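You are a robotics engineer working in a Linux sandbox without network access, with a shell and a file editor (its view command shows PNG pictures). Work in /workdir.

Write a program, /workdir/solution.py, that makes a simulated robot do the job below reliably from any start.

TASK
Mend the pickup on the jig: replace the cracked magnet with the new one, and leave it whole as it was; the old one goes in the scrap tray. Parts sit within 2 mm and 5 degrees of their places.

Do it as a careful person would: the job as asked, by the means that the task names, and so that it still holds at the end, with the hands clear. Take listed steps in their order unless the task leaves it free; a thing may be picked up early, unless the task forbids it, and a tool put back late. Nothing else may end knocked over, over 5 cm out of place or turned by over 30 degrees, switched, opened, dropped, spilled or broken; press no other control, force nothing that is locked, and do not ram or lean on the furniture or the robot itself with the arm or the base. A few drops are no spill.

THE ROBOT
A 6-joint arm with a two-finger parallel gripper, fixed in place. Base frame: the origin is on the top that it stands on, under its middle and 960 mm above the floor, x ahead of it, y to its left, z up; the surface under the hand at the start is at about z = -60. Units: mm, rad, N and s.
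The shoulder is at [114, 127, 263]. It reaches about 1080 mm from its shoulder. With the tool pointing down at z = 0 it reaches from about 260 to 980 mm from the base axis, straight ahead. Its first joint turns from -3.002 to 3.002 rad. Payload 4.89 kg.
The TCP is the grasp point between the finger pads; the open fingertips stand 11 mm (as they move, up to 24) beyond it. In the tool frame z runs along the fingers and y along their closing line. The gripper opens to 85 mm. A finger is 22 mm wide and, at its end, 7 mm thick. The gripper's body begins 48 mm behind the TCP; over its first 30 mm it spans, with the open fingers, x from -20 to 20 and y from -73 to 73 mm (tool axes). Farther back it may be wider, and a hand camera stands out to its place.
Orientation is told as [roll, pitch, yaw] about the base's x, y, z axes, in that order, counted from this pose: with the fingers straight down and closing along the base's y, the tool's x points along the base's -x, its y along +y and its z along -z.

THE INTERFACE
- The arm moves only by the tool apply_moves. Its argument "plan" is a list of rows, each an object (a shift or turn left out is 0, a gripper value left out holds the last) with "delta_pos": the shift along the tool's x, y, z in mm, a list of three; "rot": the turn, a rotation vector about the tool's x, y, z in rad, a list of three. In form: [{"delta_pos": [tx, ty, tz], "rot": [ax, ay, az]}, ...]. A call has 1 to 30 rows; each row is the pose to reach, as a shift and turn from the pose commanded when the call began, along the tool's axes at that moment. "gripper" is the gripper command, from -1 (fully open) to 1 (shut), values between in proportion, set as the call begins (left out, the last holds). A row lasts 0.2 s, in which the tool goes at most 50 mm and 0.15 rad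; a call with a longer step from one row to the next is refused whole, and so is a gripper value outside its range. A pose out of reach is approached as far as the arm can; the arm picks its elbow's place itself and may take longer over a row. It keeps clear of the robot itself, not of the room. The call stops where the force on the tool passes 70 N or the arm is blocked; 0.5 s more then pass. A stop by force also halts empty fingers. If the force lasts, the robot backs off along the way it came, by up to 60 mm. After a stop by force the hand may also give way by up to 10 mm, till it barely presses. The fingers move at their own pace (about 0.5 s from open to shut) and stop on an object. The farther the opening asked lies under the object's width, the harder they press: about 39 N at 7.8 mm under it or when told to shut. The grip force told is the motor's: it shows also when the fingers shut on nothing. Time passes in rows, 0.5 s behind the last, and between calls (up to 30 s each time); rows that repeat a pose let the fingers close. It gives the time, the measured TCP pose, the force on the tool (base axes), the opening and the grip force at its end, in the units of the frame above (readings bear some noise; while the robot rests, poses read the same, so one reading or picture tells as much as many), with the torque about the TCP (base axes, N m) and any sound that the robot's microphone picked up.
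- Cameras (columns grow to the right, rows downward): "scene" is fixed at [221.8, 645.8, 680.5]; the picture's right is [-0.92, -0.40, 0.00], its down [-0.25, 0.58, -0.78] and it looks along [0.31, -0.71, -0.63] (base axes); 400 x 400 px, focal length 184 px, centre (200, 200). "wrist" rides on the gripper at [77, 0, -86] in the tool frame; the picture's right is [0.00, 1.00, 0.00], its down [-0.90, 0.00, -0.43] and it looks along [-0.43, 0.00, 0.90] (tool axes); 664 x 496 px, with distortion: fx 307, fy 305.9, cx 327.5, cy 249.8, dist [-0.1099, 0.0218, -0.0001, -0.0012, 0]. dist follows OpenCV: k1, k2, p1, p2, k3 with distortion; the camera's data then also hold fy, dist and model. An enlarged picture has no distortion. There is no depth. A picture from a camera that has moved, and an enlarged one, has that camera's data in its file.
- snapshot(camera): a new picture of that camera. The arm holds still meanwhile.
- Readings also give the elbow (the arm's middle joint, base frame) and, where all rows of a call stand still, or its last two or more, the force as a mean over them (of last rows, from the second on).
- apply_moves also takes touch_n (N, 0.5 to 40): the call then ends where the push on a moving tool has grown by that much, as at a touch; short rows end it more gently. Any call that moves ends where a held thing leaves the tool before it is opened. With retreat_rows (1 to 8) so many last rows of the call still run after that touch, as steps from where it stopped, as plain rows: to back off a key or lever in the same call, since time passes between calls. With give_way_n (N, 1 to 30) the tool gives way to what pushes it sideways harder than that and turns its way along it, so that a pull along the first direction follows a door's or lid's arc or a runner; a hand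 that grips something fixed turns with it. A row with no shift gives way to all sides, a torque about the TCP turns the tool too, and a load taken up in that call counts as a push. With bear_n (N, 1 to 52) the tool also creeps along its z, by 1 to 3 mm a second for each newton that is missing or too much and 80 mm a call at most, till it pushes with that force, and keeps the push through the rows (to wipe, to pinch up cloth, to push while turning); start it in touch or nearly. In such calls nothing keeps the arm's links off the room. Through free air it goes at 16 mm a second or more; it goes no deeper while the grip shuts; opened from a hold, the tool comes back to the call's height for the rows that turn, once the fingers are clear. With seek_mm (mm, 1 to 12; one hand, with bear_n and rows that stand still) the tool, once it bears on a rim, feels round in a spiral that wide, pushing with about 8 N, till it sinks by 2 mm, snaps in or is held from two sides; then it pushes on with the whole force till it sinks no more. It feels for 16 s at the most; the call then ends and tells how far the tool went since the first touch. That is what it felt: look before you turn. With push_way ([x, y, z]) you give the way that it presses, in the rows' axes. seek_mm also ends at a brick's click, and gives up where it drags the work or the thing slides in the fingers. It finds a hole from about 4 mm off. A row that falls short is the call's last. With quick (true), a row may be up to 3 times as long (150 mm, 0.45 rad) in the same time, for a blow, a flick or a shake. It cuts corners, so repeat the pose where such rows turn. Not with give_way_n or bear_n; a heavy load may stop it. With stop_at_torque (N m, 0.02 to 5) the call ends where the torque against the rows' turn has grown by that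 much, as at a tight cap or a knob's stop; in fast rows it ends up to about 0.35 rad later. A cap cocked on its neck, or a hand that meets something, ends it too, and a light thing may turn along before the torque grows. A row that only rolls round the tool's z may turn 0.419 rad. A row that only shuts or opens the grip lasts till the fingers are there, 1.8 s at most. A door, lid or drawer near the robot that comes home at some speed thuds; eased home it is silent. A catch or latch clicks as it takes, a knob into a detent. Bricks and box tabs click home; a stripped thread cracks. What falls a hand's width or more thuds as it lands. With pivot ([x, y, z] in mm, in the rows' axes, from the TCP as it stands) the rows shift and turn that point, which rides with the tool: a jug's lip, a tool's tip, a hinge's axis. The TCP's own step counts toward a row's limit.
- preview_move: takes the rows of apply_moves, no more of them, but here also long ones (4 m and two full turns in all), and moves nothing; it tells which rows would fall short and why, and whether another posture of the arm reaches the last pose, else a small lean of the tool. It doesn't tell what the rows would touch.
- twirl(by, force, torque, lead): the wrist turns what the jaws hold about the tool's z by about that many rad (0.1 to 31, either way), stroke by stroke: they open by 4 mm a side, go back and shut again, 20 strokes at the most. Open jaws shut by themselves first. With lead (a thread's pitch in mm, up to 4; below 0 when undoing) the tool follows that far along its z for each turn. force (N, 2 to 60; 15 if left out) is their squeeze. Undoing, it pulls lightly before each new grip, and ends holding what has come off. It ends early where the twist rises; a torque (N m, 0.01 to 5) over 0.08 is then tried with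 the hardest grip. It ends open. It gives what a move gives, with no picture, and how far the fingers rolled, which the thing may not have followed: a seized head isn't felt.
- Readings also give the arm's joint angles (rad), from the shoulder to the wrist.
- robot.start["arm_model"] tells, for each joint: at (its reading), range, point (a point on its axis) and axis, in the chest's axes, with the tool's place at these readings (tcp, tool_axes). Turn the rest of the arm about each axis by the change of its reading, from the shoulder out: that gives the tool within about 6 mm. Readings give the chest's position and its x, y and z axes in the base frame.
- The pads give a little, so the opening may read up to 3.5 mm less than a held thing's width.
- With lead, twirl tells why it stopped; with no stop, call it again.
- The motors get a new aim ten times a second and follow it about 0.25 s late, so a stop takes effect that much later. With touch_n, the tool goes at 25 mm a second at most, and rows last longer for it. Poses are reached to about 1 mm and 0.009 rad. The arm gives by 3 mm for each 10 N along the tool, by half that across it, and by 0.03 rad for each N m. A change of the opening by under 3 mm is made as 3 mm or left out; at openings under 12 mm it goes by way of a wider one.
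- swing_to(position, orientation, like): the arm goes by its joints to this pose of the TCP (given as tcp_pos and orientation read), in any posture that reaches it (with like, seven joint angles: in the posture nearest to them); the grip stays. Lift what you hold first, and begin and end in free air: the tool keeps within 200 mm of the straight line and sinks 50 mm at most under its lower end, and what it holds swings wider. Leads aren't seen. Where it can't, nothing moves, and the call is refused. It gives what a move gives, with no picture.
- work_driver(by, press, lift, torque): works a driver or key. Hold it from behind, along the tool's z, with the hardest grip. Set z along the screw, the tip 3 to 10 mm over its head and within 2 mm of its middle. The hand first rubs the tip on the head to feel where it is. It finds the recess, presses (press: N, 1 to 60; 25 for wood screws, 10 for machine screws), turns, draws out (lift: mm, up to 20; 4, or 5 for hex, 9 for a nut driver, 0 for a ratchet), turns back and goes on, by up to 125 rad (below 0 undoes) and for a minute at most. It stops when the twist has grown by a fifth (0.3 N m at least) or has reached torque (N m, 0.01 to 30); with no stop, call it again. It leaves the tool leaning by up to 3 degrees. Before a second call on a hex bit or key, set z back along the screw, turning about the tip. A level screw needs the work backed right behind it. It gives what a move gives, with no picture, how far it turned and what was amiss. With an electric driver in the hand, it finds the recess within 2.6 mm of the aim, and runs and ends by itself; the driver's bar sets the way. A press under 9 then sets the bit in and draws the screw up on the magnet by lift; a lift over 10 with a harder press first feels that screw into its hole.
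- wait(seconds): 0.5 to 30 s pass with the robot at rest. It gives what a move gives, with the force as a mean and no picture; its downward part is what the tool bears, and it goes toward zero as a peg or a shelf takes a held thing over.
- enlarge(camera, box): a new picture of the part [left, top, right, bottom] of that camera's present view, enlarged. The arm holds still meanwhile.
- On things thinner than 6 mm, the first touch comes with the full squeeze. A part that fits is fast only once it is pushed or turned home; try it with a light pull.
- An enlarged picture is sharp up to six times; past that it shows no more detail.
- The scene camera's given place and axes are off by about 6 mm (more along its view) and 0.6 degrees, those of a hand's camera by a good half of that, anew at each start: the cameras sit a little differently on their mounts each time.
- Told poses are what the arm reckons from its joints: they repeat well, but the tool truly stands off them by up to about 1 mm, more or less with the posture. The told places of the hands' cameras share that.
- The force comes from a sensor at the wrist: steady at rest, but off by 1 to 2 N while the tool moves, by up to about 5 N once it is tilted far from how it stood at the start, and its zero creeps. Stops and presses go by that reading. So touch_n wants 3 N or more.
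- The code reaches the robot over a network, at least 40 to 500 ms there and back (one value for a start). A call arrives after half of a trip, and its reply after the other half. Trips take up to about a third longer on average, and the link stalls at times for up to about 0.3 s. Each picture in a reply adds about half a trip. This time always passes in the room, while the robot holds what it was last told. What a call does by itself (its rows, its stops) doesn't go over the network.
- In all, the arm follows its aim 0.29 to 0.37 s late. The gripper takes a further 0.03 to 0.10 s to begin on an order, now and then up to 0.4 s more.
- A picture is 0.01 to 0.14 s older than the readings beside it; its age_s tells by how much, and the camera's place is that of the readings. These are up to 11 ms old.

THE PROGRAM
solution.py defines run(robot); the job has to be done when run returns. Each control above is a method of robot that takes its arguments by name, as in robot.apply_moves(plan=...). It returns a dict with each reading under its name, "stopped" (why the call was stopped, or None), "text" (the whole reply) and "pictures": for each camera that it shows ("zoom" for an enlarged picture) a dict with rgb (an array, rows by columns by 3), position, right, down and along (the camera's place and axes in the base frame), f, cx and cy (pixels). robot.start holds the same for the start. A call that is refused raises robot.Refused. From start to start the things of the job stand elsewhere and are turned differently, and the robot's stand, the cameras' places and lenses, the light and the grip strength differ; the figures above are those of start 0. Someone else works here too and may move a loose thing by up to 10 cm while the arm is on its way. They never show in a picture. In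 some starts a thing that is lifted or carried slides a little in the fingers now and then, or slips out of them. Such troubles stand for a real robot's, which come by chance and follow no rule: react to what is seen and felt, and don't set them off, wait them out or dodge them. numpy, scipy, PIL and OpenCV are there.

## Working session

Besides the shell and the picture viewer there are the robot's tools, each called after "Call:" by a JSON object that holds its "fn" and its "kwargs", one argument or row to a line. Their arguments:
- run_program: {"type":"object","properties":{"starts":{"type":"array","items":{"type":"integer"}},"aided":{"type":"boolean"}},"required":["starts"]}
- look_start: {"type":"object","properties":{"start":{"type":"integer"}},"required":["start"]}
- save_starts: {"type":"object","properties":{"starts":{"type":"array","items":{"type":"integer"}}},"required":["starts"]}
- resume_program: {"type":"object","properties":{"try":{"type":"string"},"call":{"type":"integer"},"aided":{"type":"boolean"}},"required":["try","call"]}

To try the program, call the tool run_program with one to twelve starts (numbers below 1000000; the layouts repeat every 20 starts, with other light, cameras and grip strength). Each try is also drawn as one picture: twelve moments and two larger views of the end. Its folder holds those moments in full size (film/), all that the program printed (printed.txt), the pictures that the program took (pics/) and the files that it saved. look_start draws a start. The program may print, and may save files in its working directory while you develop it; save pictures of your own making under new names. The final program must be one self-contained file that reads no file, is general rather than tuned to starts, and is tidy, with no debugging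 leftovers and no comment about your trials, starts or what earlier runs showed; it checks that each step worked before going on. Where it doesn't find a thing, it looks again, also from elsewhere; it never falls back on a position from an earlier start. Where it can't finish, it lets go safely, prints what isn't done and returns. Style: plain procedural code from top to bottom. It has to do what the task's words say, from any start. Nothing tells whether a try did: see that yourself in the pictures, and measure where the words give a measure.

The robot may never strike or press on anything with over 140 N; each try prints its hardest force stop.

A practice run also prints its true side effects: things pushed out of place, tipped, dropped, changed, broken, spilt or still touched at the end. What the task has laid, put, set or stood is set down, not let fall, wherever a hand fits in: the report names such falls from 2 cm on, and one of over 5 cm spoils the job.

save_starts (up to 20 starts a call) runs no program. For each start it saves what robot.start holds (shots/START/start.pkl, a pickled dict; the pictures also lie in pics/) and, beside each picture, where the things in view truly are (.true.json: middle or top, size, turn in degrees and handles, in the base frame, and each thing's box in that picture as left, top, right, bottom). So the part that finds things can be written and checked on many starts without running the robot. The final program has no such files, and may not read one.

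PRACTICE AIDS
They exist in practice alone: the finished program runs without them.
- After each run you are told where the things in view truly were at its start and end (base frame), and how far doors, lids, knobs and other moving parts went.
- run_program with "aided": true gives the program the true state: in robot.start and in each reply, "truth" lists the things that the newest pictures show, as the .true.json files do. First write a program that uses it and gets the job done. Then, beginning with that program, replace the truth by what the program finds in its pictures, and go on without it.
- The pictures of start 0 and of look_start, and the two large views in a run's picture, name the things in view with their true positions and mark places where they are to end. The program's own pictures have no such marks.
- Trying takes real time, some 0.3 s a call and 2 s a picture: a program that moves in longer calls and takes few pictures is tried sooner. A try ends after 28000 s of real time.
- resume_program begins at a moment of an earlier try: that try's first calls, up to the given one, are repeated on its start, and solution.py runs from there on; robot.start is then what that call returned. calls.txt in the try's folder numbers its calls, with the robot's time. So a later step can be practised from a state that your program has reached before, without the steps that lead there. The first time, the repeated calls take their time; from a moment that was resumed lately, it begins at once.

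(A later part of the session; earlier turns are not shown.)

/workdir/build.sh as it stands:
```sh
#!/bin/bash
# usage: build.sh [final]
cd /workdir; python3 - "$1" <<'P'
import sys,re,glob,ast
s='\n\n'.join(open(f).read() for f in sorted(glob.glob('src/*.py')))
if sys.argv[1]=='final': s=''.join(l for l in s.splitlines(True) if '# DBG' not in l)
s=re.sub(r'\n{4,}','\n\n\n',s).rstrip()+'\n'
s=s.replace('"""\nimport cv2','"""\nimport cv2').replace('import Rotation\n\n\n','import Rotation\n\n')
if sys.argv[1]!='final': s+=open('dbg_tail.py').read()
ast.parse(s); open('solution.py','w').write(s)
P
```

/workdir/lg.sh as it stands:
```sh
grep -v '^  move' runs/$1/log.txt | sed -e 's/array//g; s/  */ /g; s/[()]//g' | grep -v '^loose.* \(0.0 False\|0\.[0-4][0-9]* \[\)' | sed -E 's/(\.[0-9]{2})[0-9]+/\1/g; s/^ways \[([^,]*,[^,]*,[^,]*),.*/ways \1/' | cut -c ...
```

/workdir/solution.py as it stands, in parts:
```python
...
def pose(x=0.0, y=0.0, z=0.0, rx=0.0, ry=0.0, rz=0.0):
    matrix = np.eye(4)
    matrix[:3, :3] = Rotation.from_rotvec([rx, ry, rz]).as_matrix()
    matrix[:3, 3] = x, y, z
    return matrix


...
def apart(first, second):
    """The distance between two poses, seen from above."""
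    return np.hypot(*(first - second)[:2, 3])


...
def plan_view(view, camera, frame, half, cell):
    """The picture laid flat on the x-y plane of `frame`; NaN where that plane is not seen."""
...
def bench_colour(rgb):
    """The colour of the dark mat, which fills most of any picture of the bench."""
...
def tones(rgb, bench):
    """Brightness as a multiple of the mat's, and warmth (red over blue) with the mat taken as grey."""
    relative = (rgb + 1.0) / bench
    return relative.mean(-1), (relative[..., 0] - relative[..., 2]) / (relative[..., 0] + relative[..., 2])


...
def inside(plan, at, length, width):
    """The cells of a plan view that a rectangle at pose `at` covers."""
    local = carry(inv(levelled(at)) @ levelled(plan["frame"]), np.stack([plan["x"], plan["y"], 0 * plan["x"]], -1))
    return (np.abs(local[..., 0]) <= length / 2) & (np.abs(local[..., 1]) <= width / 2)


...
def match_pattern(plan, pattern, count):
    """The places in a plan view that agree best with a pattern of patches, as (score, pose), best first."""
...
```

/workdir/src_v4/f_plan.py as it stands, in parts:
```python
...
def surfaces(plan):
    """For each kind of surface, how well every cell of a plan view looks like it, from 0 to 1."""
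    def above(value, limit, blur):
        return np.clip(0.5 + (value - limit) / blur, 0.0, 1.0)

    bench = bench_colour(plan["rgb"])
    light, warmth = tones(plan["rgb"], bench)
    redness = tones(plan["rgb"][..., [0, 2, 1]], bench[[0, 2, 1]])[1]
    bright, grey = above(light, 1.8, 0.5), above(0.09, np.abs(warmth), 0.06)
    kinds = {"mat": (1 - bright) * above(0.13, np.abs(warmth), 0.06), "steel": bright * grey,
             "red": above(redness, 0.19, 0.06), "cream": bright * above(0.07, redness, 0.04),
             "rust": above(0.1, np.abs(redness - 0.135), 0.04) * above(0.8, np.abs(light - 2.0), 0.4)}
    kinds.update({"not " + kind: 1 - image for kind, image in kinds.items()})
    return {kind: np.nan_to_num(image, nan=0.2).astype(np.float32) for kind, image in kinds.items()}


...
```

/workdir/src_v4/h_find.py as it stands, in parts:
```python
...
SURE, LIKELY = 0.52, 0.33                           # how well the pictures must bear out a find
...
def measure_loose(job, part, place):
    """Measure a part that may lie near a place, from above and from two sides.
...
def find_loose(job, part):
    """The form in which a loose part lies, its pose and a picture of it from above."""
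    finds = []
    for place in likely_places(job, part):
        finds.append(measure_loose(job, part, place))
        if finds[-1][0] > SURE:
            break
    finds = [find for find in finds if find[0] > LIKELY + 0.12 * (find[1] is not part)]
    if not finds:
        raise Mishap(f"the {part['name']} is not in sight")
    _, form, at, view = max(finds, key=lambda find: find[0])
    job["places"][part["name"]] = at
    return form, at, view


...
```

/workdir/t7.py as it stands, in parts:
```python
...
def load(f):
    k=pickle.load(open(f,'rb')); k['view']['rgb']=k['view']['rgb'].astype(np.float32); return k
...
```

```bash
cd /workdir && for d in 028_start2216 027_start1209 027_start1201; do echo $d; bash lg.sh $d | awk '/^=====/{p=($0~/new magnet/)} p' | grep -v '^ways\|^floor\|^held\|^over\|^lower\|^pushed\|^seated\|^top\|^slid\|^tray' | sed -E 's/loose new magnet //; s/, \[[^]]*\]$//' | cut -c1-135; done
```

```text
028_start2216
===== find the new magnet and the tray
seek new magnet [0.86, [786.8, 31.3, 0. ], 0.86, [794.3, -30. , -0. ], 0.85, [758., -30., 0.]]
57.0, 12.0, 5.0 0.65 [750.32 37.35 -37.09 -0.36 -0.01 0.01]
 True 0.54 [750.59, 39.90, -51.32, -0.02, -0.05, 0.01]
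57.0, 5.0, 12.0 0.5 [780.06 22.1 -57.62 -0.96 -0.19 -0.09]
57.0, 12.0, 5.0 0.63 [749.41 -12.99 -10.79 -0.2 -0.09 -0.01]
 True 0.32 [749.46, -11.68, -13.17, -0.26, 0.11, -0.03 ]
57.0, 5.0, 12.0 0.65 [779.36 28.94 -46.01 -0.01 0. 0.01]
 False 0.53 [778.89, 28.53, -58.42, 0.04 , 0.01 , 0.00]
57.0, 12.0, 5.0 0.5 [701.17 91.34 -46.81 -0.49 -0.53 -0.07]
 True 0.46 [699.10, 92.34, -27.90, -0.68, 0.00, 0.00]
57.0, 5.0, 12.0 0.52 [735.76 118.39 -58.48 1.33 0.87 1.64]
 False 0.32 [730.07, 115.13, -29.97, 1.23, 0.94, 1.48]
57.0, 5.0, 12.0 0.55 [740.84 109.78 -60.15 -1.09 -0.95 1.46]
 False 0.25 [741.22, 111.01 , -49.72, 0.09, 0.28, 1.54 ]
57.0, 5.0, 12.0 0.59 [674.67 102.59 -51.37 -0.57 0.35 1.41]
 False 0.36 [675.48, 102.04, -49.44, -0.30, -0.21, 1.53]
57.0, 12.0, 5.0 0.55 [637.37 202.96 -52.28 -0.17 0.03 -0.22]
 True 0.72 [627.77, 206.87, -60.6 , -0.04, 0.00, -0.22]
57.0, 5.0, 12.0 0.69 [704.27 134.77 -41.04 0.37 -0.04 0.03]
 False 0.63 [702.73, 141.97 , -23.35 , 1.04, 0.00, 0.00]
57.0, 12.0, 5.0 1.0 [627.25 207.83 -60.88 0.03 -0.04 -0.23]
 True 0.71 [627.65, 207.21, -59.94 , -0.03, 0.00, -0.22]
===== put the new magnet in
57.0, 12.0, 5.0 0.96 [627.71 207.53 -59.62 -0. -0.12 -0.22]
 True 0.71 [627.53, 207.37, -60.01, -0.03, 0.00, -0.22]
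027_start1209
===== find the new magnet and the tray
seek new magnet [0.88, [743.9, 17.5, -0. ], 0.87, [736.4, 73.8, 0. ], 0.86, [706.4, 46.3, -0. ]]
57.0, 12.0, 5.0 0.63 [696.88 88.1 -48.2 -0.71 0.16 0.08]
 True 0.64 [693.51, 88.95, -55.98, -0.69 , 0.02, 0.01]
57.0, 5.0, 12.0 0.55 [706.83 76.37 -32.54 -0.66 -0.53 -0.22]
 False 0.41 [707.30, 77.11, -43.79, -0.66, -0.57, -0.25]
57.0, 12.0, 5.0 0.62 [697.57 84.63 -37.53 -0.7 0.08 0.05]
 True 0.35 [698.42, 83.09, -31.05, -0.73, -0.00, 0.00]
57.0, 5.0, 12.0 0.57 [708.58 75.02 -40.62 -0.56 -0.64 -0.34]
 False 0.36 [709.65, 74.99 , -40.49, -0.56, -0.65, -0.35]
57.0, 5.0, 12.0 0.55 [685.24 168.19 -58.88 1.34 0.86 1.63]
 False 0.19 [687.82, 170.55, -38.54, 0.01, 0.01, 1.56]
57.0, 5.0, 12.0 0.54 [689.98 159.91 -59.18 -0.91 -1.04 1.23]
 False 0.29 [691.31, 156.35, -40.72, 0.00, 0.00, 1.57]
57.0, 5.0, 12.0 0.64 [624.21 152.16 -51.68 -0.59 0.36 1.41]
 False 0.33 [625.95, 152.01, -51.97, -0.23, -0.25, 1.55]
57.0, 12.0, 5.0 1.0 [603.72 253.07 -59.08 -0.02 -0.04 -0.69]
 True 0.71 [603.05, 253.35, -60.24, -0.04, 0.01, -0.68]
57.0, 5.0, 12.0 0.71 [655.48 195.23 -28.12 1.39 0.03 -0.02]
 False 0.58 [658.85, 192.97, -40.24, 1.38, -0.00, 0.01 ]
===== put the new magnet in
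57.0, 12.0, 5.0 1.0 [603.29 253.64 -59.59 -0.02 -0.12 -0.69]
 True 0.71 [603.12, 253.44, -60.45, -0.04, 0.01, -0.68]
027_start1201
===== find the new magnet and the tray
seek new magnet [1.0, [696. , 256. , -0.7], 0.85, [644.7, 88.5, -0. ], 0.82, [692.2, 77.2, 0.8]]
57.0, 12.0, 5.0 1.0 [697.41 255.84 -60.07 -0.04 -0.12 -0.71]
 True 0.0 False
57.0, 12.0, 5.0 0.62 [644.24 90.19 -41.65 0.14 0.27 0.01]
 True 0.66 [643.73, 88.61, -51.98, -0.73, -0.00, 0.01 ]
57.0, 5.0, 12.0 0.55 [653.79 77.02 -23.56 -0.75 -0.63 -0.26]
 False 0.46 [654.72, 77.08, -40.08 , -0.66, -0.58, -0.23]
57.0, 12.0, 5.0 0.62 [652.05 86.19 -35.14 -0.77 0.17 0.11]
 True 0.63 [651.43, 88.21, -53.48, -0.70, -0.00, 0.01 ]
57.0, 5.0, 12.0 0.55 [657.29 76.03 -33.49 -0.65 -0.54 -0.22]
 False 0.39 [657.04, 76.45, -43.54, -0.69, -0.58, -0.26 ]
57.0, 5.0, 12.0 0.68 [599.8 152.04 -24.52 1.47 -0.01 0.02]
 False 0.64 [605.85, 152.27, -18.92, 1.49, 0.00, 0.01]
57.0, 5.0, 12.0 0.58 [639.95 159.41 -60.54 -0.88 -1.08 1.19]
 False 0.21 [640.36, 156.65, -41.42, 0.1 , -0.10, 1.49 ]
57.0, 5.0, 12.0 0.61 [573.91 152.52 -49.13 -0.62 0.31 1.43]
 False 0.35 [575.03 , 151.51, -49.73, -0.31, -0.21, 1.52]
57.0, 12.0, 5.0 0.99 [612.05 264.97 -61.31 0.04 -0.03 -0.52]
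 True 0.71 [612.49, 264.16, -60.55, -0.03, 0.01, -0.51 ]
===== put the new magnet in
57.0, 12.0, 5.0 1.0 [612.48 264.52 -60.55 -0.04 -0.1 -0.51]
 True 0.71 [612.28, 264.48, -59.91, -0.03, 0.01, -0.51 ]
awkward False 6.0 5.0
set down new magnet [487.14 165.91 -60.3 0. 0. 0.01] 0.19
57.0, 12.0, 5.0 1.0 [487.26 166.11 -61.23 0.01 -0.07 0.02]
 True 0.85 [487.51 , 165.94, -59.68 , -0.02 , 0.00, 0.02]
```

```bash
cd /workdir && cat > t12.py <<'P'
import sys,glob,pickle,re,numpy as np,multiprocessing as mp,cv2,dv
cv2.setNumThreads(1)
import solution as S
TRUE={0:(453,242),1:(698,256),2:(887,174),3:(619,92),4:(811,188),5:(568,247),6:(638,297),7:(664,297),8:(813,276),9:(603,254),10:(570,297),11:(757,314),12:(555,-19),13:(777,95),14:(869,153),15:(613,194),16:(627,207),17:(685,125),18:(784,188),19:(741,153)}
def one(d):
    fs=glob.glob(d+'/k002_wide.pkl')
    if not fs: return None
    k=pickle.load(open(fs[0],'rb')); v=k['view']; v['rgb']=v['rgb'].astype(np.float32)
    t=np.array(TRUE[int(d.split('start')[1])%20])
    plan=S.plan_view(v,v['told']@k['mount'],k['guess'],(300,170),1.25)
    ms=S.match_pattern(plan,eval(PAT,vars(S)),25)
    r=[i for i,(s,a) in enumerate(ms) if np.hypot(*(a[:2,3]-t))<15]
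    false=[s for s,a in ms if np.hypot(*(a[:2,3]-t))>40][0]
    c=S.inside(plan,ms[r[0]][1] if r else S.pose(*t),8,5); light,warm=S.tones(plan['rgb'][c],S.bench_colour(plan['rgb']))
    return d[5:].replace('_start','/'),(r[0] if r else 99),(ms[r[0]][0] if r else 0),false,np.median(light),np.median(warm)
PAT=sys.argv[1]
if __name__=='__main__':
    with mp.Pool() as p: R=[o for o in p.map(one,sys.argv[2:]) if o]
    print(len(R),'rank>0:',sum(r[1]>0 for r in R),'rank>2:',sum(r[1]>2 for r in R),'median false',np.median([r[3] for r in R]))
    for r in sorted(R,key=lambda r:r[2]-r[3])[:14]: print(r[0],r[1],np.round(r[2:],2))
    print('light',np.percentile([r[4] for r in R],[0,10,50,100]).round(2),'warm',np.percentile([r[5] for r in R],[0,10,50,100]).round(2))
P
OMP_NUM_THREADS=1 python3 t12.py 'NEW_MAGNET["pattern"]' runs/02[3-8]_*
```

```text
69 rank>0: 2 rank>2: 2 median false 0.8337855
028/2216 9 [ 0.81  0.86  2.88 -0.09]
027/1209 6 [ 0.83  0.88  3.43 -0.09]
026/10 0 [ 0.9   0.85  3.21 -0.08]
028/2219 0 [ 0.83  0.77  2.58 -0.09]
023/10 0 [ 0.91  0.85  3.17 -0.08]
024/119 0 [ 1.    0.87  3.14 -0.05]
023/8 0 [ 1.    0.86  2.75 -0.04]
024/102 0 [ 1.    0.86  2.47 -0.03]
025/107 0 [ 1.    0.86  2.49 -0.04]
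026/9 0 [ 1.    0.86  3.72 -0.05]
026/12 0 [ 1.    0.85  3.01 -0.04]
028/2218 0 [ 1.    0.85  2.63 -0.04]
027/1211 0 [ 1.    0.85  2.76 -0.  ]
025/118 0 [ 1.    0.85  2.74 -0.03]
light [2.37 2.47 2.75 3.72] warm [-0.09 -0.06 -0.04  0.02]
```

```bash
cd /workdir && python3 - <<'P'
def sub(f, a, b):
    s=open(f).read()
    assert s.count(a)==1, (f, a, s.count(a))
    open(f,'w').write(s.replace(a,b))
sub('src/f_plan.py','''    bright, grey = above(light, 1.8, 0.5), above(0.09, np.abs(warmth), 0.06)
''','''    bright, grey = above(light, 1.8, 0.5), above(0.09, warmth, 0.06) * above(warmth, -0.18, 0.06)
''')
sub('src/h_find.py','''        finds.append(measure_loose(job, part, place))
        if finds[-1][0] > SURE:
''','''        sureness, _, at, _ = find = measure_loose(job, part, place)
        if LIKELY < sureness <= SURE and apart(at, place) > 35.0:    # seen aslant, or only in part
            find = max(find, measure_loose(job, part, at), key=lambda find: find[0])
        finds.append(find)
        if find[0] > SURE:
''')
P
./build.sh; OMP_NUM_THREADS=1 python3 t12.py 'NEW_MAGNET["pattern"]' runs/02[3-8]_* | head -6;  sed -n '/^def likely_places/,/^def measure_seated/p' solution.py
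```

```text
69 rank>0: 0 rank>2: 0 median false 0.8261542
023/8 0 [ 1.    0.86  2.75 -0.04]
024/102 0 [ 1.    0.86  2.47 -0.03]
025/107 0 [ 1.    0.86  2.49 -0.04]
026/9 0 [ 1.    0.86  3.72 -0.05]
026/12 0 [ 1.    0.85  3.01 -0.04]
def likely_places(job, part):
    """Places at which to look closely for a loose part: where it was last, what wide pictures suggest, all round."""
    last = job["places"].get(part["name"])
    centre, radius = (job["jig"], 300.0) if last is None else (last, 170.0)
    grid = [pose(x, y) @ centre for y in (0, 55, -55, 110, -110) for x in (0, 80, -80) if x or y]
    tried = []
    if last is not None:
        yield last
    for view, x, y in overviews_round(job, centre):
        plan = plan_view(view, camera_of(job, view), pose(x, y, job["bench"] + part["size"][2]), (300, 170), 1.25)
        plan["rgb"][~inside(plan, centre, 2 * radius + 80.0, 2 * radius + 80.0)] = np.nan
        matches = match_pattern(plan, part["pattern"], 3)
        keep("wide", job, view, part["name"], plan["frame"])  # DBG
        dbg("seek", part["name"], [(round(float(a), 2), np.round(six(b)[[0, 1, 5]], 1)) for a, b in matches])  # DBG
        for place in [top for score, top in matches if score > 0.78] + [job["jig"]] + grid:
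            new = all(apart(place, other) > 25.0 for other in tried)
            if new and apart(place, centre) < radius and on_bench(job, place):
                tried.append(place)
                yield place


def find_loose(job, part):
    """The form in which a loose part lies, its pose and a picture of it from above."""
    finds = []
    for place in likely_places(job, part):
        sureness, _, at, _ = find = measure_loose(job, part, place)
        if LIKELY < sureness <= SURE and apart(at, place) > 35.0:    # seen aslant, or only in part
            find = max(find, measure_loose(job, part, at), key=lambda find: find[0])
        finds.append(find)
        if find[0] > SURE:
            break
    finds = [find for find in finds if find[0] > LIKELY + 0.12 * (find[1] is not part)]
    if not finds:
        raise Mishap(f"the {part['name']} is not in sight")
    _, form, at, view = max(finds, key=lambda find: find[0])
    job["places"][part["name"]] = at
    return form, at, view


def measure_seated(job, part, seat):
```

```bash
cd /workdir && python3 - <<'P'
def sub(f, a, b):
    s=open(f).read()
    assert s.count(a)==1, (f, a, s.count(a))
    open(f,'w').write(s.replace(a,b))
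sub('src/h_find.py','''        sureness, _, at, _ = find = measure_loose(job, part, place)
        if LIKELY < sureness <= SURE and apart(at, place) > 35.0:    # seen aslant, or only in part
            find = max(find, measure_loose(job, part, at), key=lambda find: find[0])
        finds.append(find)
        if find[0] > SURE:
''','''        finds.append(measure_loose(job, part, place))
        sureness, _, at, _ = finds[-1]
        if LIKELY < sureness <= SURE and apart(at, place) > 35.0:    # seen aslant, or only in part
            finds.append(measure_loose(job, part, at))
        if finds[-1][0] > SURE:
''')
P
./build.sh; rm -rf src_v5; cp -r src src_v5
```

```text
(no output)
```

Call:
{"fn": "run_program", "kwargs": {
  "starts": [30300,30301,30302,30303,30304,30305,30306,30307,30308,30309,30314,30312]
}}

```text
start 30300: the program ran to its end; ended at 645 s after 301 calls; force stops 0; side effects: none; picture: runs/029_start30300/film.png
truly, at the start (base frame, mm): new magnet middle [453.0, 242.0, -57.0], turned -118.0 degrees; pickup cover middle [555.0, 160.0, -30.0], turned 180.0 degrees; hum scrap top [334.0, 122.0, -56.0], turned -159.0 degrees; maple offcut middle [360.0, -120.0, -50.0], turned 180.0 degrees; open tin of wax middle [480.0, -240.0, -52.0], turned 180.0 degrees; sponge middle [540.0, -100.0, -44.0]; masking tape middle [360.0, -340.0, -47.0], turned 180.0 degrees; scrap tray middle [334.0, 122.0, -46.0], turned -159.0 degrees; rewound cream pickup middle [701.0, -113.0, -51.0], turned 174.0 degrees; pickup chart middle [655.0, 32.0, -32.0], turned 180.0 degrees
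truly, at the end (base frame, mm): pickup cover middle [555.0, 160.0, -30.0], turned -180.0 degrees; cracked magnet middle [334.0, 122.0, -53.0], turned -158.0 degrees; hum scrap top [334.0, 122.0, -56.0], turned -159.0 degrees; pickup chart middle [655.0, 32.0, -32.0], turned 180.0 degrees; magnet rest middle [705.0, 200.0, -53.0], turned 180.0 degrees; scrap tray middle [334.0, 122.0, -46.0], turned -159.0 degrees; sponge middle [540.0, -100.0, -44.0]; rewound cream pickup middle [701.0, -113.0, -51.0], turned 174.0 degrees; maple offcut middle [360.0, -120.0, -50.0], turned 180.0 degrees
truly, parts that move: tone knob turns from 0 (shut) to 280 (open) degrees: 140 at the start, 140 to 140 on the way, 140 at the end; volume knob turns from 0 (shut) to 280 (open) degrees: 140 at the start, 140 to 140 on the way, 140 at the end
Done: the new magnet is in the closed pickup and the cracked one is in the scrap tray.

start 30301: the program ran to its end; ended at 666 s after 319 calls; force stops 0; side effects: none; picture: runs/029_start30301/film.png
truly, at the start (base frame, mm): new magnet middle [698.0, 256.0, -57.0], turned 139.0 degrees; pickup cover middle [605.0, 160.0, -30.0], turned 180.0 degrees; hum scrap top [371.0, 97.0, -56.0], turned 174.0 degrees
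truly, at the end (base frame, mm): pickup cover middle [605.0, 160.0, -30.0], turned -180.0 degrees; cracked magnet middle [369.0, 98.0, -53.0], turned 174.0 degrees; hum scrap top [371.0, 97.0, -56.0], turned 174.0 degrees; pickup chart middle [705.0, 32.0, -32.0], turned 180.0 degrees; magnet rest middle [755.0, 200.0, -53.0], turned 180.0 degrees; scrap tray middle [371.0, 97.0, -46.0], turned 174.0 degrees; sponge middle [590.0, -100.0, -44.0]; rewound cream pickup middle [751.0, -113.0, -51.0], turned 174.0 degrees; maple offcut middle [410.0, -120.0, -50.0], turned 180.0 degrees
truly, parts that move: tone knob turns from 0 (shut) to 280 (open) degrees: 140 at the start, 140 to 140 on the way, 140 at the end; volume knob turns from 0 (shut) to 280 (open) degrees: 140 at the start, 140 to 140 on the way, 140 at the end
Trying to put the new magnet in: the fingers did not get hold of the new magnet.
Done: the new magnet is in the closed pickup and the cracked one is in the scrap tray.

start 30302: the program ran to its end; ended at 673 s after 319 calls; force stops 0; side effects: none; picture: runs/029_start30302/film.png
truly, at the start (base frame, mm): new magnet middle [887.0, 174.0, -55.0], turned -61.0 degrees; pickup cover middle [755.0, 160.0, -30.0], turned 180.0 degrees; hum scrap top [575.0, 55.0, -56.0], turned -142.0 degrees; scrap tray middle [575.0, 55.0, -46.0], turned -142.0 degrees; maple offcut middle [560.0, -120.0, -50.0], turned 180.0 degrees; sponge middle [740.0, -100.0, -44.0]
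truly, at the end (base frame, mm): pickup cover middle [755.0, 160.0, -30.0], turned -180.0 degrees; cracked magnet middle [574.0, 55.0, -53.0], turned -142.0 degrees; hum scrap top [575.0, 55.0, -56.0], turned -142.0 degrees; magnet rest middle [887.0, 137.0, -53.0], turned 178.0 degrees; pickup chart middle [855.0, 31.0, -32.0], turned 180.0 degrees; scrap tray middle [575.0, 55.0, -46.0], turned -142.0 degrees; sponge middle [740.0, -100.0, -44.0]; rewound cream pickup middle [901.0, -113.0, -51.0], turned 174.0 degrees; maple offcut middle [560.0, -120.0, -50.0], turned 180.0 degrees
truly, parts that move: tone knob turns from 0 (shut) to 280 (open) degrees: 140 at the start, 140 to 140 on the way, 140 at the end; volume knob turns from 0 (shut) to 280 (open) degrees: 140 at the start, 140 to 140 on the way, 140 at the end
Done: the new magnet is in the closed pickup and the cracked one is in the scrap tray.

start 30303: the program ran to its end; ended at 722 s after 385 calls; force stops 0; side effects: none; picture: runs/029_start30303/film.png
truly, at the start (base frame, mm): new magnet middle [619.0, 92.0, -50.0], turned 32.0 degrees; pickup cover middle [555.0, 110.0, -30.0], turned 180.0 degrees; hum scrap top [390.0, 99.0, -56.0], turned -166.0 degrees; scrap tray middle [390.0, 99.0, -46.0], turned -166.0 degrees
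truly, at the end (base frame, mm): pickup cover middle [555.0, 110.0, -30.0], turned 180.0 degrees; cracked magnet middle [389.0, 99.0, -53.0], turned -166.0 degrees; hum scrap top [390.0, 99.0, -56.0], turned -166.0 degrees; pickup chart middle [655.0, -18.0, -32.0], turned 180.0 degrees; magnet rest middle [705.0, 150.0, -53.0], turned 180.0 degrees; scrap tray middle [390.0, 99.0, -46.0], turned -166.0 degrees; sponge middle [540.0, -150.0, -44.0]; rewound cream pickup middle [701.0, -163.0, -51.0], turned 174.0 degrees; maple offcut middle [360.0, -170.0, -50.0], turned 180.0 degrees
truly, parts that move: tone knob turns from 0 (shut) to 280 (open) degrees: 140 at the start, 140 to 140 on the way, 140 at the end; volume knob turns from 0 (shut) to 280 (open) degrees: 140 at the start, 140 to 140 on the way, 140 at the end
Trying to put the black coil back: the fingers did not get hold of the black coil.
Done: the new magnet is in the closed pickup and the cracked one is in the scrap tray.

start 30304: the program ran to its end; ended at 603 s after 327 calls; force stops 0; side effects: none; picture: runs/029_start30304/film.png
truly, at the start (base frame, mm): new magnet middle [811.0, 188.0, -55.0], turned 108.0 degrees; pickup cover middle [655.0, 160.0, -30.0], turned 180.0 degrees; hum scrap top [418.0, 134.0, -56.0], turned 162.0 degrees; maple offcut middle [460.0, -120.0, -50.0], turned 180.0 degrees; scrap tray middle [418.0, 134.0, -46.0], turned 162.0 degrees; sponge middle [640.0, -100.0, -44.0]; open tin of wax middle [580.0, -240.0, -52.0], turned 180.0 degrees; pickup chart middle [755.0, 32.0, -32.0], turned 180.0 degrees; masking tape middle [460.0, -340.0, -47.0], turned 180.0 degrees
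truly, at the end (base frame, mm): pickup cover middle [655.0, 160.0, -30.0], turned -180.0 degrees; cracked magnet middle [417.0, 134.0, -53.0], turned 162.0 degrees; hum scrap top [418.0, 134.0, -56.0], turned 162.0 degrees; pickup chart middle [755.0, 32.0, -32.0], turned 180.0 degrees; magnet rest middle [830.0, 153.0, -53.0], turned -150.0 degrees; scrap tray middle [418.0, 134.0, -46.0], turned 162.0 degrees; sponge middle [640.0, -100.0, -44.0]; rewound cream pickup middle [801.0, -113.0, -51.0], turned 174.0 degrees; maple offcut middle [460.0, -120.0, -50.0], turned 180.0 degrees
truly, parts that move: tone knob turns from 0 (shut) to 280 (open) degrees: 140 at the start, 140 to 140 on the way, 140 at the end; volume knob turns from 0 (shut) to 280 (open) degrees: 140 at the start, 140 to 140 on the way, 140 at the end; pickup switch turns from -24 (shut) to 24 (open) degrees: 0 at the start, 0 to 0 on the way, 0 at the end
Trying to put the new magnet in: the fingers did not get hold of the new magnet.
Done: the new magnet is in the closed pickup and the cracked one is in the scrap tray.

start 30305: the program ran to its end; ended at 586 s after 295 calls; force stops 0; side effects: none; picture: runs/029_start30305/film.png
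truly, at the start (base frame, mm): new magnet middle [568.0, 248.0, -57.0], turned -121.0 degrees; pickup cover middle [655.0, 160.0, -30.0], turned 180.0 degrees; hum scrap top [486.0, 135.0, -56.0], turned 159.0 degrees; pickup chart middle [755.0, 32.0, -32.0], turned 180.0 degrees; sponge middle [640.0, -100.0, -44.0]; scrap tray middle [486.0, 135.0, -46.0], turned 159.0 degrees; magnet rest middle [805.0, 200.0, -53.0], turned 180.0 degrees; maple offcut middle [460.0, -120.0, -50.0], turned 180.0 degrees; rewound cream pickup middle [801.0, -113.0, -51.0], turned 174.0 degrees; open tin of wax middle [580.0, -240.0, -52.0], turned 180.0 degrees
truly, at the end (base frame, mm): pickup cover middle [655.0, 160.0, -30.0], turned 180.0 degrees; cracked magnet middle [485.0, 134.0, -53.0], turned 158.0 degrees; hum scrap top [486.0, 135.0, -56.0], turned 159.0 degrees; pickup chart middle [755.0, 32.0, -32.0], turned 180.0 degrees; magnet rest middle [805.0, 200.0, -53.0], turned 180.0 degrees; scrap tray middle [486.0, 135.0, -46.0], turned 159.0 degrees; sponge middle [640.0, -100.0, -44.0]; rewound cream pickup middle [801.0, -113.0, -51.0], turned 174.0 degrees; maple offcut middle [460.0, -120.0, -50.0], turned 180.0 degrees
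truly, parts that move: tone knob turns from 0 (shut) to 280 (open) degrees: 140 at the start, 140 to 140 on the way, 140 at the end; volume knob turns from 0 (shut) to 280 (open) degrees: 140 at the start, 140 to 140 on the way, 140 at the end
Done: the new magnet is in the closed pickup and the cracked one is in the scrap tray.

start 30306: the program ran to its end; ended at 788 s after 356 calls; force stops 0; side effects: none; picture: runs/029_start30306/film.png
truly, at the start (base frame, mm): new magnet middle [638.0, 297.0, -57.0], turned -150.0 degrees; pickup cover middle [605.0, 210.0, -30.0], turned 180.0 degrees; hum scrap top [445.0, 173.0, -56.0], turned -154.0 degrees
truly, at the end (base frame, mm): pickup cover middle [605.0, 210.0, -30.0], turned -180.0 degrees; cracked magnet middle [445.0, 173.0, -53.0], turned -154.0 degrees; hum scrap top [445.0, 173.0, -56.0], turned -154.0 degrees; pickup chart middle [705.0, 82.0, -32.0], turned 180.0 degrees; magnet rest middle [755.0, 250.0, -53.0], turned 180.0 degrees; scrap tray middle [445.0, 173.0, -46.0], turned -154.0 degrees; sponge middle [590.0, -50.0, -44.0]; rewound cream pickup middle [751.0, -63.0, -51.0], turned 174.0 degrees; maple offcut middle [410.0, -70.0, -50.0], turned 180.0 degrees
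truly, parts that move: tone knob turns from 0 (shut) to 280 (open) degrees: 140 at the start, 140 to 140 on the way, 140 at the end; volume knob turns from 0 (shut) to 280 (open) degrees: 140 at the start, 140 to 140 on the way, 140 at the end
Trying to put the cream coil back: the fingers did not get hold of the cream coil.
Done: the new magnet is in the closed pickup and the cracked one is in the scrap tray.

start 30307: the program ran to its end; ended at 684 s after 363 calls; force stops 0; side effects: none; picture: runs/029_start30307/film.png
truly, at the start (base frame, mm): pickup cover middle [555.0, 260.0, -30.0], turned 180.0 degrees; hum scrap top [387.0, 178.0, -56.0], turned 176.0 degrees
truly, at the end (base frame, mm): pickup cover middle [555.0, 260.0, -30.0], turned 180.0 degrees; cracked magnet middle [387.0, 178.0, -53.0], turned 174.0 degrees; hum scrap top [387.0, 178.0, -56.0], turned 176.0 degrees; pickup chart middle [655.0, 132.0, -32.0], turned 180.0 degrees; magnet rest middle [694.0, 318.0, -53.0], turned -164.0 degrees; scrap tray middle [387.0, 178.0, -46.0], turned 176.0 degrees; sponge middle [540.0, 0.0, -44.0]; rewound cream pickup middle [701.0, -13.0, -51.0], turned 174.0 degrees; maple offcut middle [360.0, -20.0, -50.0], turned 180.0 degrees
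truly, parts that move: tone knob turns from 0 (shut) to 280 (open) degrees: 140 at the start, 140 to 140 on the way, 140 at the end; volume knob turns from 0 (shut) to 280 (open) degrees: 140 at the start, 140 to 140 on the way, 140 at the end
Trying to click the cover on: the fingers did not get hold of the cover.
Done: the new magnet is in the closed pickup and the cracked one is in the scrap tray.

start 30308: the program ran to its end; ended at 714 s after 303 calls; force stops 0; side effects: none; picture: runs/029_start30308/film.png
truly, at the start (base frame, mm): new magnet middle [813.0, 276.0, -57.0], turned -88.0 degrees; pickup cover middle [755.0, 210.0, -30.0], turned 180.0 degrees; hum scrap top [523.0, 132.0, -56.0], turned -160.0 degrees; scrap tray middle [523.0, 132.0, -46.0], turned -160.0 degrees; top tool cabinet drawer middle [30.0, 159.0, -88.0], slid to 0.0 (shut 0.0, open 375.0)
truly, at the end (base frame, mm): pickup cover middle [755.0, 210.0, -30.0], turned -180.0 degrees; cracked magnet middle [521.0, 133.0, -53.0], turned -162.0 degrees; hum scrap top [523.0, 132.0, -56.0], turned -160.0 degrees; pickup chart middle [855.0, 81.0, -32.0], turned 180.0 degrees; magnet rest middle [905.0, 250.0, -53.0], turned 180.0 degrees; scrap tray middle [523.0, 132.0, -46.0], turned -160.0 degrees; sponge middle [740.0, -50.0, -44.0]; rewound cream pickup middle [901.0, -63.0, -51.0], turned 174.0 degrees; maple offcut middle [560.0, -70.0, -50.0], turned 180.0 degrees
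truly, parts that move: top tool cabinet drawer slides from 0 (shut) to 375 (open) mm: 0 at the start, 0 to 0 on the way, 0 at the end; tone knob turns from 0 (shut) to 280 (open) degrees: 140 at the start, 140 to 140 on the way, 140 at the end; volume knob turns from 0 (shut) to 280 (open) degrees: 140 at the start, 140 to 140 on the way, 140 at the end
Done: the new magnet is in the closed pickup and the cracked one is in the scrap tray.

start 30309: the program ran to its end; ended at 769 s after 409 calls; force stops 0; side effects: none; picture: runs/029_start30309/film.png
truly, at the start (base frame, mm): new magnet middle [603.0, 254.0, -57.0], turned -40.0 degrees; pickup cover middle [655.0, 160.0, -30.0], turned 180.0 degrees; hum scrap top [415.0, 44.0, -56.0], turned 165.0 degrees; scrap tray middle [415.0, 44.0, -46.0], turned 165.0 degrees; maple offcut middle [460.0, -120.0, -50.0], turned 180.0 degrees; sponge middle [640.0, -100.0, -44.0]; open tin of wax middle [580.0, -240.0, -52.0], turned 180.0 degrees; pickup chart middle [755.0, 32.0, -32.0], turned 180.0 degrees; rewound cream pickup middle [801.0, -113.0, -51.0], turned 174.0 degrees; masking tape middle [460.0, -340.0, -47.0], turned 180.0 degrees
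truly, at the end (base frame, mm): pickup cover middle [655.0, 160.0, -30.0], turned 180.0 degrees; cracked magnet middle [415.0, 44.0, -53.0], turned 166.0 degrees; hum scrap top [415.0, 44.0, -56.0], turned 165.0 degrees; pickup chart middle [755.0, 32.0, -32.0], turned 180.0 degrees; magnet rest middle [805.0, 200.0, -53.0], turned 180.0 degrees; sponge middle [640.0, -100.0, -44.0]; scrap tray middle [415.0, 44.0, -46.0], turned 165.0 degrees; rewound cream pickup middle [801.0, -113.0, -51.0], turned 174.0 degrees; maple offcut middle [460.0, -120.0, -50.0], turned 180.0 degrees
truly, parts that move: tone knob turns from 0 (shut) to 280 (open) degrees: 140 at the start, 140 to 140 on the way, 140 at the end; volume knob turns from 0 (shut) to 280 (open) degrees: 140 at the start, 140 to 140 on the way, 140 at the end
Trying to put the cracked magnet in the scrap tray: the cracked magnet left the fingers.
Trying to put the cracked magnet in the scrap tray: the fingers do not get down beside the cracked magnet.
Done: the new magnet is in the closed pickup and the cracked one is in the scrap tray.

start 30314: the program ran to its end; ended at 576 s after 296 calls; force stops 0; side effects: none; picture: runs/029_start30314/film.png
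truly, at the start (base frame, mm): new magnet middle [869.0, 153.0, -57.0], turned 101.0 degrees; pickup cover middle [655.0, 60.0, -30.0], turned 180.0 degrees; hum scrap top [492.0, 53.0, -56.0], turned 178.0 degrees; scrap tray middle [492.0, 53.0, -46.0], turned 178.0 degrees
truly, at the end (base frame, mm): pickup cover middle [655.0, 60.0, -30.0], turned 180.0 degrees; cracked magnet middle [491.0, 54.0, -53.0], turned 178.0 degrees; hum scrap top [492.0, 53.0, -56.0], turned 178.0 degrees; pickup chart middle [755.0, -69.0, -32.0], turned 180.0 degrees; magnet rest middle [805.0, 100.0, -53.0], turned 180.0 degrees; scrap tray middle [492.0, 53.0, -46.0], turned 178.0 degrees; sponge middle [640.0, -200.0, -44.0]; rewound cream pickup middle [801.0, -213.0, -51.0], turned 174.0 degrees; maple offcut middle [460.0, -220.0, -50.0], turned 180.0 degrees
truly, parts that move: tone knob turns from 0 (shut) to 280 (open) degrees: 140 at the start, 140 to 140 on the way, 140 at the end; volume knob turns from 0 (shut) to 280 (open) degrees: 140 at the start, 140 to 140 on the way, 140 at the end
Done: the new magnet is in the closed pickup and the cracked one is in the scrap tray.

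start 30312: the program ran to its end; ended at 626 s after 298 calls; force stops 0; side effects: none; picture: runs/029_start30312/film.png
truly, at the start (base frame, mm): new magnet middle [555.0, -19.0, -57.0], turned 97.0 degrees; pickup cover middle [705.0, 60.0, -30.0], turned 180.0 degrees; hum scrap top [455.0, 94.0, -56.0], turned -167.0 degrees; scrap tray middle [455.0, 94.0, -46.0], turned -167.0 degrees
truly, at the end (base frame, mm): pickup cover middle [705.0, 60.0, -30.0], turned 180.0 degrees; cracked magnet middle [456.0, 93.0, -53.0], turned -166.0 degrees; hum scrap top [455.0, 94.0, -56.0], turned -167.0 degrees; pickup chart middle [805.0, -68.0, -32.0], turned 180.0 degrees; magnet rest middle [855.0, 100.0, -53.0], turned 180.0 degrees; scrap tray middle [455.0, 94.0, -46.0], turned -167.0 degrees; sponge middle [690.0, -200.0, -44.0]; rewound cream pickup middle [851.0, -213.0, -51.0], turned 174.0 degrees; maple offcut middle [510.0, -220.0, -50.0], turned 180.0 degrees
truly, parts that move: tone knob turns from 0 (shut) to 280 (open) degrees: 140 at the start, 140 to 140 on the way, 140 at the end; volume knob turns from 0 (shut) to 280 (open) degrees: 140 at the start, 140 to 140 on the way, 140 at the end
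Done: the new magnet is in the closed pickup and the cracked one is in the scrap tray.
```

```bash
cd /workdir && ls && ls runs | tail -15 && python3 margins.py runs/029_* | tail -60
```

```text
after_drop.py
build.sh
cmp.py
collect_tail.py
dbg_tail.py
dv.py
geo1.py
geo2.py
geo3.py
idx.py
lg.sh
lib.py
m.png
m2.png
margins.py
mont.py
pics
runs
shots
show_f.py
show_fit.py
show_k.py
show_t.py
slides.py
sol_dev.py
solution.py
src
src_v1
src_v2
src_v3
src_v4
src_v5
start0
t1.py
t10.py
t11.py
t12.py
t2.py
t3.py
t4.py
t5.py
t6.py
t7.py
t8.py
t9.py
tab.py
zoomf.py
028_start2223
028_start2227
028_start2237
029_start30300
029_start30301
029_start30302
029_start30303
029_start30304
029_start30305
029_start30306
029_start30307
029_start30308
029_start30309
029_start30312
029_start30314
029_start30300 slid in -0.9 True [-0.3 -0.6  0.1]; cracked magnet T 0.84*0.69
029_start30301 !!!!! the fingers did not get hold of the new magn; seated new magnet [-1.759  0.752  0.42 ]; over(new magnet in) [1.06 0.53]; held cream coil [ 2.07  -0.318  0.99 ]
029_start30302 
029_start30303 new magnet F 0.70*0.47; !!!!! the fingers did not get hold of the black co; seated black coil [-0.312  1.023  0.26 ]; black coil none
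029_start30304 set down black coil 4.8; !!!!! the fingers did not get hold of the new magn; seated new magnet [-1.623 -0.602  0.41 ]; new magnet none; slid in 0.9 True [0.1 0.  0.5]
029_start30305 
029_start30306 cream coil none; !!!!! the fingers did not get hold of the cream co; seated cream coil [0.419 0.158 0.2  ]; cream coil T 0.72*0.81; cream coil none
029_start30307 set down cream coil 2.3; over(new magnet in) [1.979 0.6  ]; slid in 0.9 True [0.4 0.5 0.1]; !!!!! the fingers did not get hold of the cover; seated cover [-1.082 -1.507  0.31 ]; cover none; cover none; held cover [ 0.108 -1.119  0.58 ]; over(e cover on) [-0.947  0.51 ]
029_start30308 
029_start30309 set down cover 3.4; !!!!! the cracked magnet left the fingers; cracked magnet none; floor 11.974; !!!!! the fingers do not get down beside the crack; cracked magnet none; over(new magnet in) [2.023 0.6  ]
029_start30312 
029_start30314 
```

```bash
cd /workdir && cat build.sh && diff -r src src_v5 && echo same && wc -l src/*
```

```text
#!/bin/bash
# usage: build.sh [final]
cd /workdir; python3 - "$1" <<'P'
import sys,re,glob,ast
s='\n\n'.join(open(f).read() for f in sorted(glob.glob('src/*.py')))
if sys.argv[1]=='final': s=''.join(l for l in s.splitlines(True) if '# DBG' not in l)
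s=re.sub(r'\n{4,}','\n\n\n',s).rstrip()+'\n'
s=s.replace('"""\nimport cv2','"""\nimport cv2').replace('import Rotation\n\n\n','import Rotation\n\n')
if sys.argv[1]!='final': s+=open('dbg_tail.py').read()
ast.parse(s); open('solution.py','w').write(s)
P
same
   12 src/a_head.py
   13 src/b_const.py
   76 src/c_geom.py
   95 src/d_edge.py
   95 src/e_models.py
  100 src/f_plan.py
  155 src/g_move.py
  297 src/h_find.py
  310 src/i_handle.py
  178 src/j_steps.py
 1331 total
```

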